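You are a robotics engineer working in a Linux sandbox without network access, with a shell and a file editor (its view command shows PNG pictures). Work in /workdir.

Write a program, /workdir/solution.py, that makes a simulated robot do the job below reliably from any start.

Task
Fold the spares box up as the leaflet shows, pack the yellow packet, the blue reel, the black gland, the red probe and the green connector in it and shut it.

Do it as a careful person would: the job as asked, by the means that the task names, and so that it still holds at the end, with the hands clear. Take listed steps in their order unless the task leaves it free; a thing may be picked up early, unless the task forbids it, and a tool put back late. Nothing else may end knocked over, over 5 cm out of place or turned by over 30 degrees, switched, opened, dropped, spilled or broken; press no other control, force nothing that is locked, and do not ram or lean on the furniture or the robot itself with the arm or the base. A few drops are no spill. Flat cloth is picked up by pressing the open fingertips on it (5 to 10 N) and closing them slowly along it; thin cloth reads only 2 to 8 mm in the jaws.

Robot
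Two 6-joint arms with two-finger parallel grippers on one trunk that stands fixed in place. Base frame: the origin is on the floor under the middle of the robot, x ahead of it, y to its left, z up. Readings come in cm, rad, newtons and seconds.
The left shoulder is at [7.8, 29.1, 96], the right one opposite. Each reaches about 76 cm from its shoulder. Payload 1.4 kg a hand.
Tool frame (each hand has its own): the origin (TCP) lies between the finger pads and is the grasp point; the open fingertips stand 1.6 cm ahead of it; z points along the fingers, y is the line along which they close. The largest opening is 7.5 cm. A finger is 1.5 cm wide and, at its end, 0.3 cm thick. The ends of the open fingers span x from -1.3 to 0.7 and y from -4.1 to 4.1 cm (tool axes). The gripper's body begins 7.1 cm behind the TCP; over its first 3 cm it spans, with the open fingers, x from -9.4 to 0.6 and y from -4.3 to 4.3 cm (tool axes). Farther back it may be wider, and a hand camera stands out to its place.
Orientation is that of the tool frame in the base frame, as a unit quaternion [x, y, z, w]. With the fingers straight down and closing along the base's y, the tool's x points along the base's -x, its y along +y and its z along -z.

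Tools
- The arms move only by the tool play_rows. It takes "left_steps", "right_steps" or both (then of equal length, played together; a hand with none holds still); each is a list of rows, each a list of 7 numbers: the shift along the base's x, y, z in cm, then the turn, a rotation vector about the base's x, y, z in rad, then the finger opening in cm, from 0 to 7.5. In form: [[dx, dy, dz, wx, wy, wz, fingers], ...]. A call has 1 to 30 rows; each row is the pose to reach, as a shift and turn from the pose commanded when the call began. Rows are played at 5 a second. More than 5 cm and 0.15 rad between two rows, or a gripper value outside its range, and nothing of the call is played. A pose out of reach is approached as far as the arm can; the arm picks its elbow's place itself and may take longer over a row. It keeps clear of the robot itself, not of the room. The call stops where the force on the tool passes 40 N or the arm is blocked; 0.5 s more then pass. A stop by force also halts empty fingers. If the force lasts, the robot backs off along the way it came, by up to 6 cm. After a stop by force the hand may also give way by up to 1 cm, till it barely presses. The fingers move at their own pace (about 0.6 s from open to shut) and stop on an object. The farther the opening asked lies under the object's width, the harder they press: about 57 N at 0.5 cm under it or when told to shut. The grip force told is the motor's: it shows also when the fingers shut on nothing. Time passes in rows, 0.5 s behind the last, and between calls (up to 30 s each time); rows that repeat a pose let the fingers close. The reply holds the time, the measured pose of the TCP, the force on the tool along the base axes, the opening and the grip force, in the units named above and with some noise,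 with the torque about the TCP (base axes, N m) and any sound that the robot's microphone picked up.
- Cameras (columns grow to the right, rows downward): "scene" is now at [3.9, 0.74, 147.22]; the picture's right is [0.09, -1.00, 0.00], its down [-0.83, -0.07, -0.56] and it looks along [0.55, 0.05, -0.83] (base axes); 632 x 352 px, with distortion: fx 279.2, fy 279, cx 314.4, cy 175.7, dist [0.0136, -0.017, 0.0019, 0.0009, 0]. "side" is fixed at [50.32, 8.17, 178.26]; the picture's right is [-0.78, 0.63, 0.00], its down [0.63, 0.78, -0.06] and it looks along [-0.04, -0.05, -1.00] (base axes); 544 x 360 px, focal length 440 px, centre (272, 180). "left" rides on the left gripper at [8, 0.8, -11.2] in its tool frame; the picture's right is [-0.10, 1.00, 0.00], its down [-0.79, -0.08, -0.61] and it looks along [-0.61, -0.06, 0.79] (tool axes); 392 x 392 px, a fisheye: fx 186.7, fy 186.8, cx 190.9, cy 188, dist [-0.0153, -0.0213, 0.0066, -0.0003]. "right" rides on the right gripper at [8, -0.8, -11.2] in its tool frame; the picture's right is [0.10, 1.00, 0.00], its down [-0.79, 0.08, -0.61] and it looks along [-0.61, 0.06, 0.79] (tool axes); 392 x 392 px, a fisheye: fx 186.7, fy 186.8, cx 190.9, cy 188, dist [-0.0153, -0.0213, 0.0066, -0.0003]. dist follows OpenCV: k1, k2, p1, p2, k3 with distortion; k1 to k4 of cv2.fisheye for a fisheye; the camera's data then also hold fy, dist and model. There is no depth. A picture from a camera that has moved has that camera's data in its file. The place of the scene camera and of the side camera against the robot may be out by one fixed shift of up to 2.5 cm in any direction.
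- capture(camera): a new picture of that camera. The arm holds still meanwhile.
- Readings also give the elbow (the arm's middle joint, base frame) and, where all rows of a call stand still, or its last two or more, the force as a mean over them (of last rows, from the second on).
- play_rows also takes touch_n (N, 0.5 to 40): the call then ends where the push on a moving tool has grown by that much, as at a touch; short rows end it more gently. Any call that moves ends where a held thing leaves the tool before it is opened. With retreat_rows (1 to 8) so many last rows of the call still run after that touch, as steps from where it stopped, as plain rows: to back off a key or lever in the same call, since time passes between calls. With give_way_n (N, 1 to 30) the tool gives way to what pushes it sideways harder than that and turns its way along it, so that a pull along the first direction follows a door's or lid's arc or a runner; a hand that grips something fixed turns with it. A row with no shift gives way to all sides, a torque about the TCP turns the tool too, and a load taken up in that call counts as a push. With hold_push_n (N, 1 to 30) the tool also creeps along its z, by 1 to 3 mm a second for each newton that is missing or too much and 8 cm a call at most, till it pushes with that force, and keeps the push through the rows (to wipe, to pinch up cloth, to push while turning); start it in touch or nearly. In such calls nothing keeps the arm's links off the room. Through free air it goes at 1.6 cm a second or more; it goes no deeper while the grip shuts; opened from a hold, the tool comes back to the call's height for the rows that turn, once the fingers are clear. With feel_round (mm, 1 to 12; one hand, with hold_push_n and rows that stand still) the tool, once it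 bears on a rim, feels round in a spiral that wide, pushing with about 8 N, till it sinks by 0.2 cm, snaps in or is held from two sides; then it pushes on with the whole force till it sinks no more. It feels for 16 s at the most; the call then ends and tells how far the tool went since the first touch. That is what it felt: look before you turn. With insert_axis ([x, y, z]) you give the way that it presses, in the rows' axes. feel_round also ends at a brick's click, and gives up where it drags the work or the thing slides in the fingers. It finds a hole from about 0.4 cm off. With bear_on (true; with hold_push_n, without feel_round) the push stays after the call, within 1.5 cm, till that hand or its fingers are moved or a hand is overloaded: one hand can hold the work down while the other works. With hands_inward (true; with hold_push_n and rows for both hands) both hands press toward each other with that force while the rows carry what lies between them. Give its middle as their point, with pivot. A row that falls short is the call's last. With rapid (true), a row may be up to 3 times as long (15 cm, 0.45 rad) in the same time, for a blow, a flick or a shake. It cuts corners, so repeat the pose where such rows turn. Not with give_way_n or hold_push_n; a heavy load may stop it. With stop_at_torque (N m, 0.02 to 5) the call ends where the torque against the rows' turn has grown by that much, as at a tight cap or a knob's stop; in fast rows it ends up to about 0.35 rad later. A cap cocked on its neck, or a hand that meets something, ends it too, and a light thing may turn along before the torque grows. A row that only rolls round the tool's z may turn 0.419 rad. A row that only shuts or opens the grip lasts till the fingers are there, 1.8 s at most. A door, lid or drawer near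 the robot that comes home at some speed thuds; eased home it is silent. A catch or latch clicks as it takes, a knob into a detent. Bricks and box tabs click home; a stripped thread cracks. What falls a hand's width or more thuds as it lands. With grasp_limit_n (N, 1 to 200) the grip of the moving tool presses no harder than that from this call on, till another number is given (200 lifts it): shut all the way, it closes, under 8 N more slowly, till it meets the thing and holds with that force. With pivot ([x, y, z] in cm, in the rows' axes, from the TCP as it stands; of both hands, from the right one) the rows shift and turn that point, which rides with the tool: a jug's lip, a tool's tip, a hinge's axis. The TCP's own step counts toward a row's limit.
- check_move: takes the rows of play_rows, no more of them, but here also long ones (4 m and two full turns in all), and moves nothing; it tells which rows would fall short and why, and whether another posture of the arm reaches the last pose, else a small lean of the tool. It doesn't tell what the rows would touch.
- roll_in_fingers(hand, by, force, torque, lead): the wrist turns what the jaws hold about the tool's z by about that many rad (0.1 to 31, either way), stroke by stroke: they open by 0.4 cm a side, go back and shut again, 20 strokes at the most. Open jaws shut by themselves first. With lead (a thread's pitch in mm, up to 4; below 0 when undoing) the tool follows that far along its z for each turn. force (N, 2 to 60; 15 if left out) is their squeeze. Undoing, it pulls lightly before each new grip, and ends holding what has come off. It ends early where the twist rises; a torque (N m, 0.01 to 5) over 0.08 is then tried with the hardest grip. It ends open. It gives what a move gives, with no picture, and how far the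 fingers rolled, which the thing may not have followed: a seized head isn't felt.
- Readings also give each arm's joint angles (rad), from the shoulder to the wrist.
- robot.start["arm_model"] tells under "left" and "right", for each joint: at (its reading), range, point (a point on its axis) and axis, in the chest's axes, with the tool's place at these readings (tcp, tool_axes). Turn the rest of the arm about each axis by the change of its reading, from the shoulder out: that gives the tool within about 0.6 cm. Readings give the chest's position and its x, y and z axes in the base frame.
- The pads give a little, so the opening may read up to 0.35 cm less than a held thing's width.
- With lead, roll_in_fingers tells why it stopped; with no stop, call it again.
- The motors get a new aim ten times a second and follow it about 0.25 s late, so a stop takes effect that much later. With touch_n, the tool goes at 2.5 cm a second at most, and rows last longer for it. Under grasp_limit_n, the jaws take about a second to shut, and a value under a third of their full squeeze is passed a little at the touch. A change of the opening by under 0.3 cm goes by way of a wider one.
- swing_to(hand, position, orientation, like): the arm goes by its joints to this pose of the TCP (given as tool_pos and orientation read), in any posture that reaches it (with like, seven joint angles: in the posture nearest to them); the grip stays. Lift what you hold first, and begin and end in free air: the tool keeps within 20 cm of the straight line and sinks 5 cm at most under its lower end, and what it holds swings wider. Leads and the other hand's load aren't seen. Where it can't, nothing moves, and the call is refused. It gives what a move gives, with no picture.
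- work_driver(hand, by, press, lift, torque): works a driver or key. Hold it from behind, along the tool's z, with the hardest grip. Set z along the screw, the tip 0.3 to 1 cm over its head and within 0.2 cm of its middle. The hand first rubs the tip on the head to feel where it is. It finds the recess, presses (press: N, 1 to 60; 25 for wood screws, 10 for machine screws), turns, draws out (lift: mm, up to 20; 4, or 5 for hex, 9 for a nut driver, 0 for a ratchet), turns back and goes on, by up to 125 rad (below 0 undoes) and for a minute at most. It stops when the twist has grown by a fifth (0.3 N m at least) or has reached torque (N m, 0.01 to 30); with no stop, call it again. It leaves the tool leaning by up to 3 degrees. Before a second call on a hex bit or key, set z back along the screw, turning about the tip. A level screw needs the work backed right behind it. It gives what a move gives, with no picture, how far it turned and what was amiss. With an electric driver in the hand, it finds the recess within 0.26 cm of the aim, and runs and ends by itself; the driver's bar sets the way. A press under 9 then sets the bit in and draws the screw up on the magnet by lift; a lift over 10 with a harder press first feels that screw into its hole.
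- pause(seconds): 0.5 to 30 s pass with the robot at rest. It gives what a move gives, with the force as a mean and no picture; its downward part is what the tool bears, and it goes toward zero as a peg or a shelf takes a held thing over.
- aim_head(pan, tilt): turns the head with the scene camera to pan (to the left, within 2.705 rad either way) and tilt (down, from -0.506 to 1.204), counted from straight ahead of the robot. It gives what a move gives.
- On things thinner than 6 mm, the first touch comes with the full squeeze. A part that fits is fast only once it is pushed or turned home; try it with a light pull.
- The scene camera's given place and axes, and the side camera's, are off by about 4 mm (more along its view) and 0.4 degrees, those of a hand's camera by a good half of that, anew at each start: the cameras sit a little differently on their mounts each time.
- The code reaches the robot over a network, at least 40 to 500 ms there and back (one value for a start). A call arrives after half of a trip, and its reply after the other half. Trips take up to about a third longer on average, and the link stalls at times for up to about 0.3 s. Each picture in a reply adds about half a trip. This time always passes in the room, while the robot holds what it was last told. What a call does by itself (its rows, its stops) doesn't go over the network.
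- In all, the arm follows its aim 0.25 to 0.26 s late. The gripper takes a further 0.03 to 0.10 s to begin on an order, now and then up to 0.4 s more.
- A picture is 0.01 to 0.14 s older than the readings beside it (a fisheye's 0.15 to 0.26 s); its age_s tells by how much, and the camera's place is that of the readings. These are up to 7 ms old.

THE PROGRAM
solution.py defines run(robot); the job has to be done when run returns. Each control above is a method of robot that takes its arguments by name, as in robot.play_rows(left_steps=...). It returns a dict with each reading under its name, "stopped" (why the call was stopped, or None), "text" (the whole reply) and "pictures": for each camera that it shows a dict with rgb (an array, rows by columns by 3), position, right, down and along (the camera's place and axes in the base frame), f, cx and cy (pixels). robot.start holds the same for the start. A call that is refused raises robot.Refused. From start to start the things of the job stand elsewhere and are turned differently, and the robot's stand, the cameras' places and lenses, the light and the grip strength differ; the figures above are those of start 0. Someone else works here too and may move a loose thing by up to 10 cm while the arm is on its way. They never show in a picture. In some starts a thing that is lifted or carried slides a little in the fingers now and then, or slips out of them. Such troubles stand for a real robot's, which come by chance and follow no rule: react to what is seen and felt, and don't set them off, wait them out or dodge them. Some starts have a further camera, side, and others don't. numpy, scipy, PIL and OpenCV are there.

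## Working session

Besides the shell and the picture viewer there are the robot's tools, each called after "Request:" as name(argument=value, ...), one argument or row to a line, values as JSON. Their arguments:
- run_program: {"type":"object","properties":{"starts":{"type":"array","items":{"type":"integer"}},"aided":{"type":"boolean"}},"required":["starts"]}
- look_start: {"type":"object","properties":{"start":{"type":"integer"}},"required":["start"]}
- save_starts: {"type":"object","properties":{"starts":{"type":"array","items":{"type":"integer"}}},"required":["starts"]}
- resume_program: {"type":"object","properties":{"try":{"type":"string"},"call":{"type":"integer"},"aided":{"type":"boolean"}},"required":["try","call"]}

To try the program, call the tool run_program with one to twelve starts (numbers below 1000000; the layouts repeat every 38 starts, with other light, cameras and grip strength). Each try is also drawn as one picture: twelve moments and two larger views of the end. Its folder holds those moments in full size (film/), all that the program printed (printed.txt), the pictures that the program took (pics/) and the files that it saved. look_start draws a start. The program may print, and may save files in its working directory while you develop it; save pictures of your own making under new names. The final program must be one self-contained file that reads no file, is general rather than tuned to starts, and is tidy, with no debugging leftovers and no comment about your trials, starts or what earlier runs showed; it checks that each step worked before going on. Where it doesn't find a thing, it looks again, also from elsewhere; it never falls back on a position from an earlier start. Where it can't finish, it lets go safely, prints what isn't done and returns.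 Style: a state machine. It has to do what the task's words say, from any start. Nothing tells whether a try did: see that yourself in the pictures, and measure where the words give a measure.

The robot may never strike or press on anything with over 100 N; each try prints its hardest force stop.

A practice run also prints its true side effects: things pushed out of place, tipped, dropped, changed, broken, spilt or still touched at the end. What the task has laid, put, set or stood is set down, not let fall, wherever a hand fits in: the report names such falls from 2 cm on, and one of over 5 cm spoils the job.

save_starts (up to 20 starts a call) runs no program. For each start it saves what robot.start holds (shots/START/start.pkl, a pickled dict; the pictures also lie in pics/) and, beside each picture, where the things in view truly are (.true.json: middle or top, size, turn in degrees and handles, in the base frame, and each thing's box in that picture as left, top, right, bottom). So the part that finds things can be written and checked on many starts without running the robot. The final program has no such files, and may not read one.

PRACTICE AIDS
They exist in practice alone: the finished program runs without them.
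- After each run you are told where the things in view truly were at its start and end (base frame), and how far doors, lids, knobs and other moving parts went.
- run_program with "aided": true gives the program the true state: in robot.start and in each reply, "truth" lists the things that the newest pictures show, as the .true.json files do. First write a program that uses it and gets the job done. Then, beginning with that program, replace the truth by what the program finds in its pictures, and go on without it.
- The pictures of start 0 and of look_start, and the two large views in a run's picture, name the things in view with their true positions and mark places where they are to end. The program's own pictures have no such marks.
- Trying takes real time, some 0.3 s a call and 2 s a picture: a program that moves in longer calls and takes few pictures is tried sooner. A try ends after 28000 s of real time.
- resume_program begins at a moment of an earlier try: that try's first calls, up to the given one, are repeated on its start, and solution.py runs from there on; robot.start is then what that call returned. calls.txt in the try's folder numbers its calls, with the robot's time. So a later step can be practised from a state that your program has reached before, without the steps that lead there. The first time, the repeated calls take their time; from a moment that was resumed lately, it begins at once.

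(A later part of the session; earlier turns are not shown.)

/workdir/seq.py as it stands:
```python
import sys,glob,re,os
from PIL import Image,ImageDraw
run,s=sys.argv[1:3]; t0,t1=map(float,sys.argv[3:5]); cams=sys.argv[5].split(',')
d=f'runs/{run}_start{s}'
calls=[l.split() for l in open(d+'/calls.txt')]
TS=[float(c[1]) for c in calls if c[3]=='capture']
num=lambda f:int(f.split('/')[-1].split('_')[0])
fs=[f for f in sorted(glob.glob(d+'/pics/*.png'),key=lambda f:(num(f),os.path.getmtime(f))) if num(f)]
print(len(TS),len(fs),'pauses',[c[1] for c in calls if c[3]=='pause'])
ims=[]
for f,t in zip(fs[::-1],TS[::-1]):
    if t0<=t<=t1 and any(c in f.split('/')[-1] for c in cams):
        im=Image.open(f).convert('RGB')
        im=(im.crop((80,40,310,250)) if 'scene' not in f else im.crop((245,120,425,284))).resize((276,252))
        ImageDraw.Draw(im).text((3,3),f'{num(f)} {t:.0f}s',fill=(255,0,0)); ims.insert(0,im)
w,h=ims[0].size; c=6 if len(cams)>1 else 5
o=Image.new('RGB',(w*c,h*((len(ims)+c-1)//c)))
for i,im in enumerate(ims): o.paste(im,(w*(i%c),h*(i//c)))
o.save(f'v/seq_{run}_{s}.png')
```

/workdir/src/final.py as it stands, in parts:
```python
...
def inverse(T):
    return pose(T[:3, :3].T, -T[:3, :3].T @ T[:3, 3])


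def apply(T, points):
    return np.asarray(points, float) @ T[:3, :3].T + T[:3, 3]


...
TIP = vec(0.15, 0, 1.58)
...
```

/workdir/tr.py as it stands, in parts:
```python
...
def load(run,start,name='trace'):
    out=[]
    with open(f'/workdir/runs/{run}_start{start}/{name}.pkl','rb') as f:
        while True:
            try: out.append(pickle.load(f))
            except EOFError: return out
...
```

View /workdir/v/seq_077_218.png

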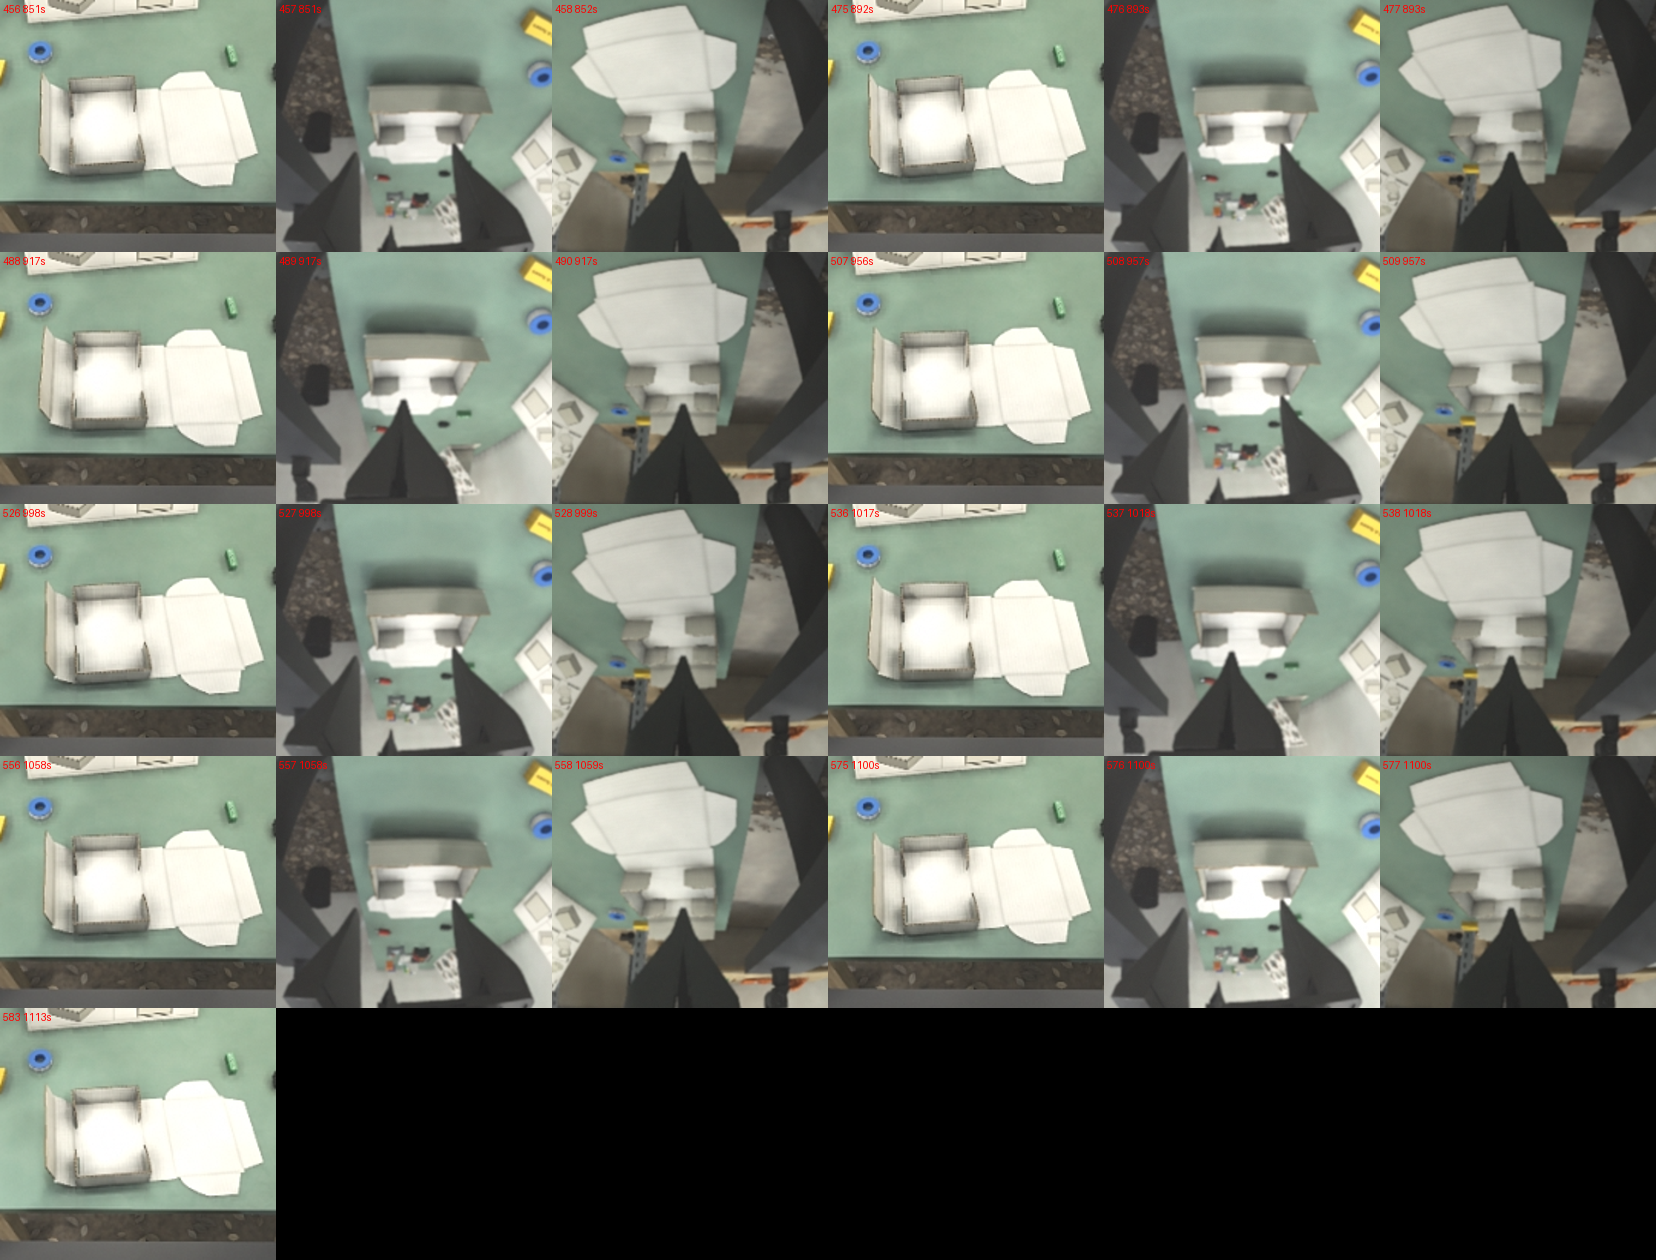

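```bash
cd /workdir; python3 seq.py 077 218 745 849 scene,left,right; awk '$2>770 && $2<852 {printf "%s:%s%s ",$1,$2,($4=="play_rows"?"":substr($4,1,1))}' runs/077_start218/calls.txt; echo; wc -l rsim.py; cat rsim.py | cut -c1-220
```

```text
111 111 pauses ['583.9', '627.1']
379:772.6 380:772.8c 381:773.1c 382:773.4c 383:777.3 384:778.8 385:780.0 386:786.3 387:791.3 388:793.0 389:798.5 390:799.6 391:801.1 392:802.6 393:804.7 394:809.4 395:809.6c 396:809.9c 397:810.2c 398:814.3 399:815.9 400:817.0 401:823.3 402:828.8 403:831.9 404:833.8 405:835.1 406:837.2 407:839.1 408:840.5 409:841.4 410:842.3 411:843.8 412:845.9 413:850.9 414:851.1c 415:851.4c 416:851.7c 
34 rsim.py
import numpy as np
s_=lambda a:np.sin(np.radians(a)); c_=lambda a:np.cos(np.radians(a))
def arc(lst): return [(-7.15-r*c_(f),.14+r*s_(f),35,g,1.5*s_(f),-1.5*c_(f)) for f,r,g in lst]
TAIL=[(-3.45,5.4,33,4.5,3.5,6),(-3.45,4.5,26,4.3,3,7),(-3.55,3.55,17,3.95,1.5,7)]
OLD=arc(((45,8.2,0),(60,8,1.5),(75,8,2.5),(90,8,3.5)))+[(-5.5,7.8,35,4.4,2,.5),(-4.6,7.2,35,4.9,2.5,2.5),(-3.5,6.4,35,4.8,3.5,4.5)]+TAIL
def sim(W,N=300,fr=(.5,2.5),seed=0):
    r=np.random.default_rng(seed); U=lambda a,b:r.uniform(a,b,N)
    k=U(.2,.36); k2=k*U(.8,1.1); mu=U(.55,.8); K=np.array([U(2,3.2),U(3.5,5)]); band=np.array([U(*fr),U(*fr)]); bias=band*r.uniform(-1,1,(2,N)); off=r.normal(0,.12,(2,N))
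    a=np.full(N,30.); b=U(10,18); pa=a.copy(); pb=b/.57+12; H=np.array([[-7.15],[.14]]); kc=100
    p=np.array(W[0][:2])[:,None]+off+np.zeros((2,N)); ft=np.zeros((2,N)); log=[]; top=np.zeros(N); lost=np.zeros(N,bool)
    cr=lambda u,v:u[0]*v[1]-u[1]*v[0]
    for A,B in zip(W,W[1:]):
        A,B=np.array(A,float),np.array(B,float); n=int(300+500*np.linalg.norm((B-A)[:2]))
        for i in range(n):
            w=A+(B-A)*i/n; g=w[:2,None]+off; ff=np.array([[w[4]],[-w[5]]])
            d1=np.array([-c_(a),s_(a)]); n1=np.array([s_(a),c_(a)]); J=H+5.35*d1; d2=np.array([-c_(a+b),s_(a+b)]); n2=np.array([s_(a+b),c_(a+b)])
            q=p-(w[3]+.3)*np.array([[c_(w[2])],[s_(w[2])]])
            r2=((p-J)*d2).sum(0); pen2=((p-J)*n2).sum(0)+.3; r1=((q-H)*d1).sum(0); pen1=((q-H)*n1).sum(0)+.3
            N2=kc*np.where((pen2>0)&(r2<5.3),pen2,0); N1=kc*np.where((pen1>0)&(r1<5.4)&(pen1<.5),pen1,0)
            lost|=(r2>5.3)|((pen1>.5)&(r1<5.4))
            ft=np.array([np.clip(ft[0],-mu*N1,mu*N1),np.clip(ft[1],-mu*N2,mu*N2)])
            F1=n1*N1+d1*ft[0]; F2=n2*N2+d2*ft[1]
            stop=np.maximum(0,a-92)*5
            Mb=-cr(p-J,F2)-k2*(b-.57*(pb-12)); Ma=-cr(p-H,F2)-cr(q-H,F1)-k*(a-.57*(pa-12))-stop
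            da=Ma*.004; db=Mb*.02
            f=K*(g-p)+ff+bias-F1-F2; dp=np.sign(f)*np.maximum(0,abs(f)-band)*.003
            vel=lambda x,o,d:np.radians(d)*np.array([(x-o)[1],-(x-o)[0]])
            ft=ft+kc*np.array([((dp-vel(q,H,da))*d1).sum(0),((dp-vel(p,H,da)-vel(p,J,db))*d2).sum(0)])
            p=p+dp; a=a+da; b=b+db; pa=np.maximum(pa,a); pb=np.maximum(pb,b); top=np.maximum(top,stop)
        log.append('a%.0f/%.0f b%.0f r%.1f st%.0f/%.0f'%(np.percentile(a,5),np.median(a),np.median(b),np.median(r2),np.median(stop),np.percentile(stop,95)))
    print('\n'.join('   '+str(tuple(np.round(w,1).tolist()))+' '+l for w,l in list(zip(W[1:],log))[2:])); print(' lost',lost.mean(),'top',np.percentile(top,(50,95)).round(0))
if __name__=='__main__':
    sim(OLD)
    sim(arc(((45,8.6,0),(60,8.6,1.5),(75,8.7,2.5),(90,8.7,3.5)))+[(-5.4,8.4,35,5,1.7,.7),(-4.3,7.6,35,5.4,2,2.5),(-3.5,6.4,35,4.8,2.8,4.5)]+TAIL)
```

View /workdir/v/seq_077_218.png

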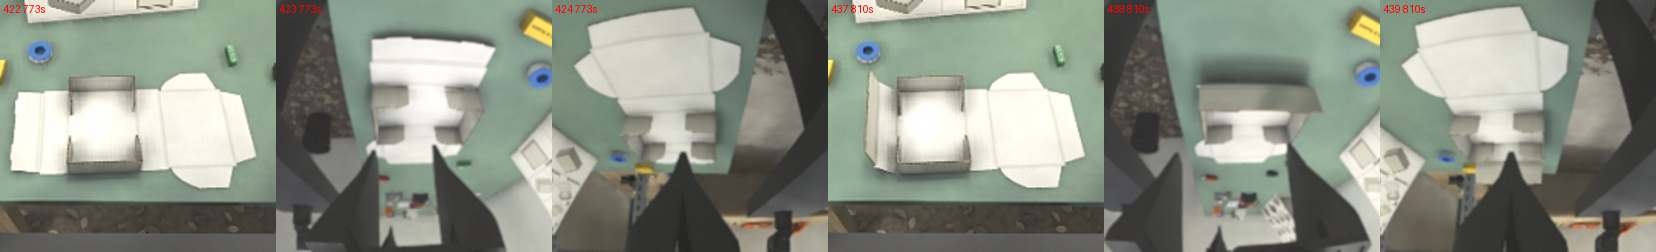

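```bash
cd /workdir; cat > q34.py <<'E'
from tr import *
import glob
first=True
for d in sorted(glob.glob('runs/06[6-8]_start*')):
    run,s=d[5:8],int(d.split('start')[1])
    try: T=load(run,s)
    except Exception: continue
    R=[r for r in T if 'roll_front' in r['who'] and 'travel' not in r['who']]
    if first and R: print(R[0].keys()); first=False
    out=[]
    for r in R[1:6]:
        B=inverse(r['box']); sense=-np.sign(r['box'][0,0]); a=r['arms']['left' if sense>0 else 'right']
        o,i=(apply(B@a['pose'],TIP+k*Y*sense*a['gap']/2) for k in (1,-1))
        out.append('o(%.1f %.1f) i(%.1f %.1f) g%.1f'%(*o[1:],*i[1:],a['gap'])+(' S' if r['stop'] else ''))
    if out: print(run,s,' | '.join(out[:3]))
E
python3 q34.py; grep -n "def \|^class " src/devjob.py | cut -c1-150; grep -c swing_to runs/077_start218/calls.txt; grep swing_to runs/077_start218/calls.txt | tr '\n' ' '
```

```text
dict_keys(['n', 't', 'who', 'box', 'k', 'text', 'stop', 'arms'])
066 31 o(-7.4 2.2) i(-3.4 3.5) g4.2 | o(-7.9 1.0) i(-4.2 1.5) g3.7 | o(-7.3 1.2) i(-4.7 1.2) g2.5
066 32 o(-4.8 4.8) i(-1.0 6.4) g4.1 | o(-4.3 4.5) i(-0.7 5.4) g3.6 | o(-4.2 4.5) i(-0.7 5.4) g3.6
066 35 o(-7.2 2.4) i(-3.4 3.6) g3.9 | o(-7.4 1.3) i(-3.7 1.9) g3.8 | o(-7.0 1.5) i(-4.4 1.4) g2.7
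066 37 o(-7.4 2.3) i(-3.4 3.5) g4.1 | o(-7.3 1.7) i(-3.6 2.2) g3.7 | o(-7.1 1.6) i(-4.5 1.5) g2.6
066 44 o(-7.3 2.3) i(-3.4 3.5) g4.2 | o(-7.6 1.3) i(-3.8 1.8) g3.8 | o(-7.3 1.4) i(-4.4 1.4) g2.9
066 50 o(-7.3 2.2) i(-3.4 3.5) g4.1 | o(-7.6 1.3) i(-3.9 1.8) g3.8 | o(-7.3 1.5) i(-4.4 1.5) g2.9
066 58 o(-7.2 2.5) i(-3.2 3.8) g4.2 | o(-7.3 1.6) i(-3.6 2.1) g3.8 | o(-7.1 1.6) i(-4.6 1.6) g2.5
066 74 o(-7.2 2.5) i(-3.5 3.7) g3.9 | o(-7.3 1.9) i(-3.7 2.8) g3.8 | o(-7.7 1.5) i(-4.0 2.0) g3.7
067 32 o(-7.1 2.4) i(-3.4 3.6) g3.9 | o(-7.4 1.5) i(-3.7 2.1) g3.7 | o(-7.1 1.6) i(-4.5 1.6) g2.5
067 50 o(-7.2 2.1) i(-3.3 3.3) g4.1 | o(-7.4 1.2) i(-3.8 1.7) g3.7 | o(-7.1 1.3) i(-4.6 1.3) g2.5
067 52 o(-7.4 2.3) i(-3.4 3.5) g4.1 | o(-7.5 1.5) i(-3.8 2.1) g3.7 | o(-7.3 1.6) i(-4.7 1.5) g2.6
067 54 o(-6.6 5.6) i(-3.1 7.7) g4.1 S | o(-7.2 3.7) i(-3.5 4.9) g3.9 | o(-8.0 1.1) i(-4.0 1.6) g4.0
067 65 o(-7.2 2.5) i(-3.2 3.8) g4.1 | o(-7.4 1.3) i(-3.6 1.9) g3.8 | o(-7.0 1.4) i(-4.4 1.4) g2.5
067 66 o(-7.1 2.6) i(-3.2 3.9) g4.1 | o(-7.3 1.4) i(-3.5 2.0) g3.8 | o(-7.1 1.5) i(-4.5 1.5) g2.6
067 67 o(-7.0 4.8) i(-3.1 6.1) g4.1 | o(-7.1 4.7) i(-3.4 5.3) g3.7 | o(-7.0 4.7) i(-3.3 5.3) g3.7
067 68 o(-7.1 2.5) i(-3.2 3.8) g4.1 | o(-7.4 1.6) i(-3.6 2.2) g3.8 | o(-7.4 1.7) i(-4.5 1.7) g2.9
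067 71 o(-7.2 2.7) i(-3.3 4.0) g4.2 | o(-7.4 1.5) i(-3.6 2.0) g3.8 | o(-7.1 1.6) i(-4.6 1.6) g2.5
067 77 o(-7.3 2.3) i(-3.4 3.6) g4.1 | o(-7.5 1.4) i(-3.7 1.9) g3.8 | o(-7.2 1.5) i(-4.7 1.5) g2.5
068 104 o(-7.2 4.0) i(-3.2 6.9) g4.9 | o(-7.2 2.4) i(-3.3 3.7) g4.1 | o(-7.3 1.5) i(-3.6 2.0) g3.7
068 105 o(-7.2 4.1) i(-3.3 7.0) g4.8 | o(-7.2 2.3) i(-3.3 3.5) g4.1 | o(-7.5 1.4) i(-3.7 1.9) g3.8
068 76 o(-7.2 3.9) i(-3.3 6.8) g4.8 | o(-7.1 2.5) i(-3.2 3.8) g4.1 | o(-7.3 1.5) i(-3.6 2.0) g3.7
068 78 o(-7.3 4.0) i(-3.4 6.8) g4.9 | o(-7.2 2.3) i(-3.5 3.5) g4.0 | o(-7.4 1.3) i(-3.7 1.9) g3.7
068 79 o(-7.2 4.2) i(-3.2 7.1) g4.9 | o(-7.1 2.5) i(-3.2 3.8) g4.2 | o(-7.4 1.6) i(-3.7 2.1) g3.7
068 80 o(-7.2 4.0) i(-3.3 6.9) g4.9 | o(-7.2 2.6) i(-3.2 3.8) g4.1 | o(-7.4 1.7) i(-3.7 2.3) g3.7
068 84 o(-7.4 3.8) i(-3.5 6.7) g4.9 | o(-7.3 2.4) i(-3.4 3.6) g4.1 | o(-7.5 1.3) i(-3.7 1.9) g3.8
068 85 o(-7.4 4.0) i(-3.4 6.8) g4.9 | o(-7.3 2.2) i(-3.3 3.5) g4.2 | o(-7.5 1.3) i(-3.8 1.9) g3.8
068 92 o(-7.1 4.3) i(-3.2 7.2) g4.9 | o(-7.2 2.4) i(-3.3 3.6) g4.1 | o(-7.4 1.6) i(-3.7 2.1) g3.7
068 97 o(-7.1 4.2) i(-3.2 7.1) g4.9 | o(-7.3 2.5) i(-3.3 3.7) g4.1 | o(-7.3 1.6) i(-3.6 2.1) g3.8
10:class D: T={}; fresh=set(); G=np.eye(4); log=[]; job=None; cache=False; n=0
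11:def P(*a,**k): print(*a,**k,flush=True)
13:def take(s,r):
22:def move(s,paths,*a,**k):
32:def truebox():
41:def trueangles():
47:def angstr(names=HINGES):
50:def trueplace(part):
53:def init(s,p,arm): _init(s,p,arm); s.raw=p
55:def packv(v): return dict(pic={k:x for k,x in v.raw.items() if k!='rgb'},png=cv2.imencode('.png',v.raw['rgb'])[1],pose=v.pose,arm=v.arm and v.arm.n
56:def log(kind,views,**k):
58:def snap(tag,names=HINGES,cams=(None,)):
64:def calibrate(s,ov):
77:def ci(s,*a): _ci(s,*a); D.cal=s
80:def fb(s):
86:def watch(s,*a): D.fresh=set(); D.views=_watch(s,*a); return D.views
89:def measure(views,box,hoped):
102:def parterr(s,p):
107:def spot(s,v,p,*a):
113:def find_parts(s,parts):
119:def locate(s,part,arm):
124:def traced(cls,name):
126:    def g(s,*a,**k):
134:def choose(s,plan,options,enough=1.5,**k):
139:def main(robot,cls=Job):
2
3 3.2 s swing_to 5 5.2 s swing_to 
```

```bash
cd /workdir && ls && cmp solution.py runs/077_start210/solution.py && echo same
```

```text
an1.py
an10.py
an11.py
an12.py
an13.py
an14.py
an15.py
an16.py
an17.py
an2.py
an3.py
an4.py
an5.py
an6.py
an7.py
an8.py
an9.py
avg.npy
bak
build.sh
cal
chk.py
e1.py
e2.py
f0.txt
f1.txt
f_14.txt
f_15.txt
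f_8.txt
fake.py
fing.py
fk.sh
fr.sh
mk.sh
mt.py
mt2.py
mv.py
ov.py
p
pics
pr.sh
pt.py
pt2.py
pt3.py
pv.py
q1.py
q10.py
q11.py
q12.py
q13.py
q13m.py
q14.py
q15.py
q16.py
q17.py
q18.py
q19.py
q2.py
q20.py
q21.py
q22.py
q23.py
q3.py
q30.py
q31.py
q32.py
q33.py
q34.py
q4.py
q5.py
q6.py
q7.py
q8.py
q9.py
r2.py
rect.py
rsim.py
runs
seq.py
seq2.py
shots
sn.py
snap
solution.py
src
st.py
start0
stt.py
sub.py
t1.py
t2.py
t3.py
tools.py
top.txt
tr.py
trace.pkl
v
vis.py
w2.py
wsim.py
x1.py
x2.py
x3.py
x4.py
x5.py
x6.py
x7.py
x8.py
xinj.py
same
```

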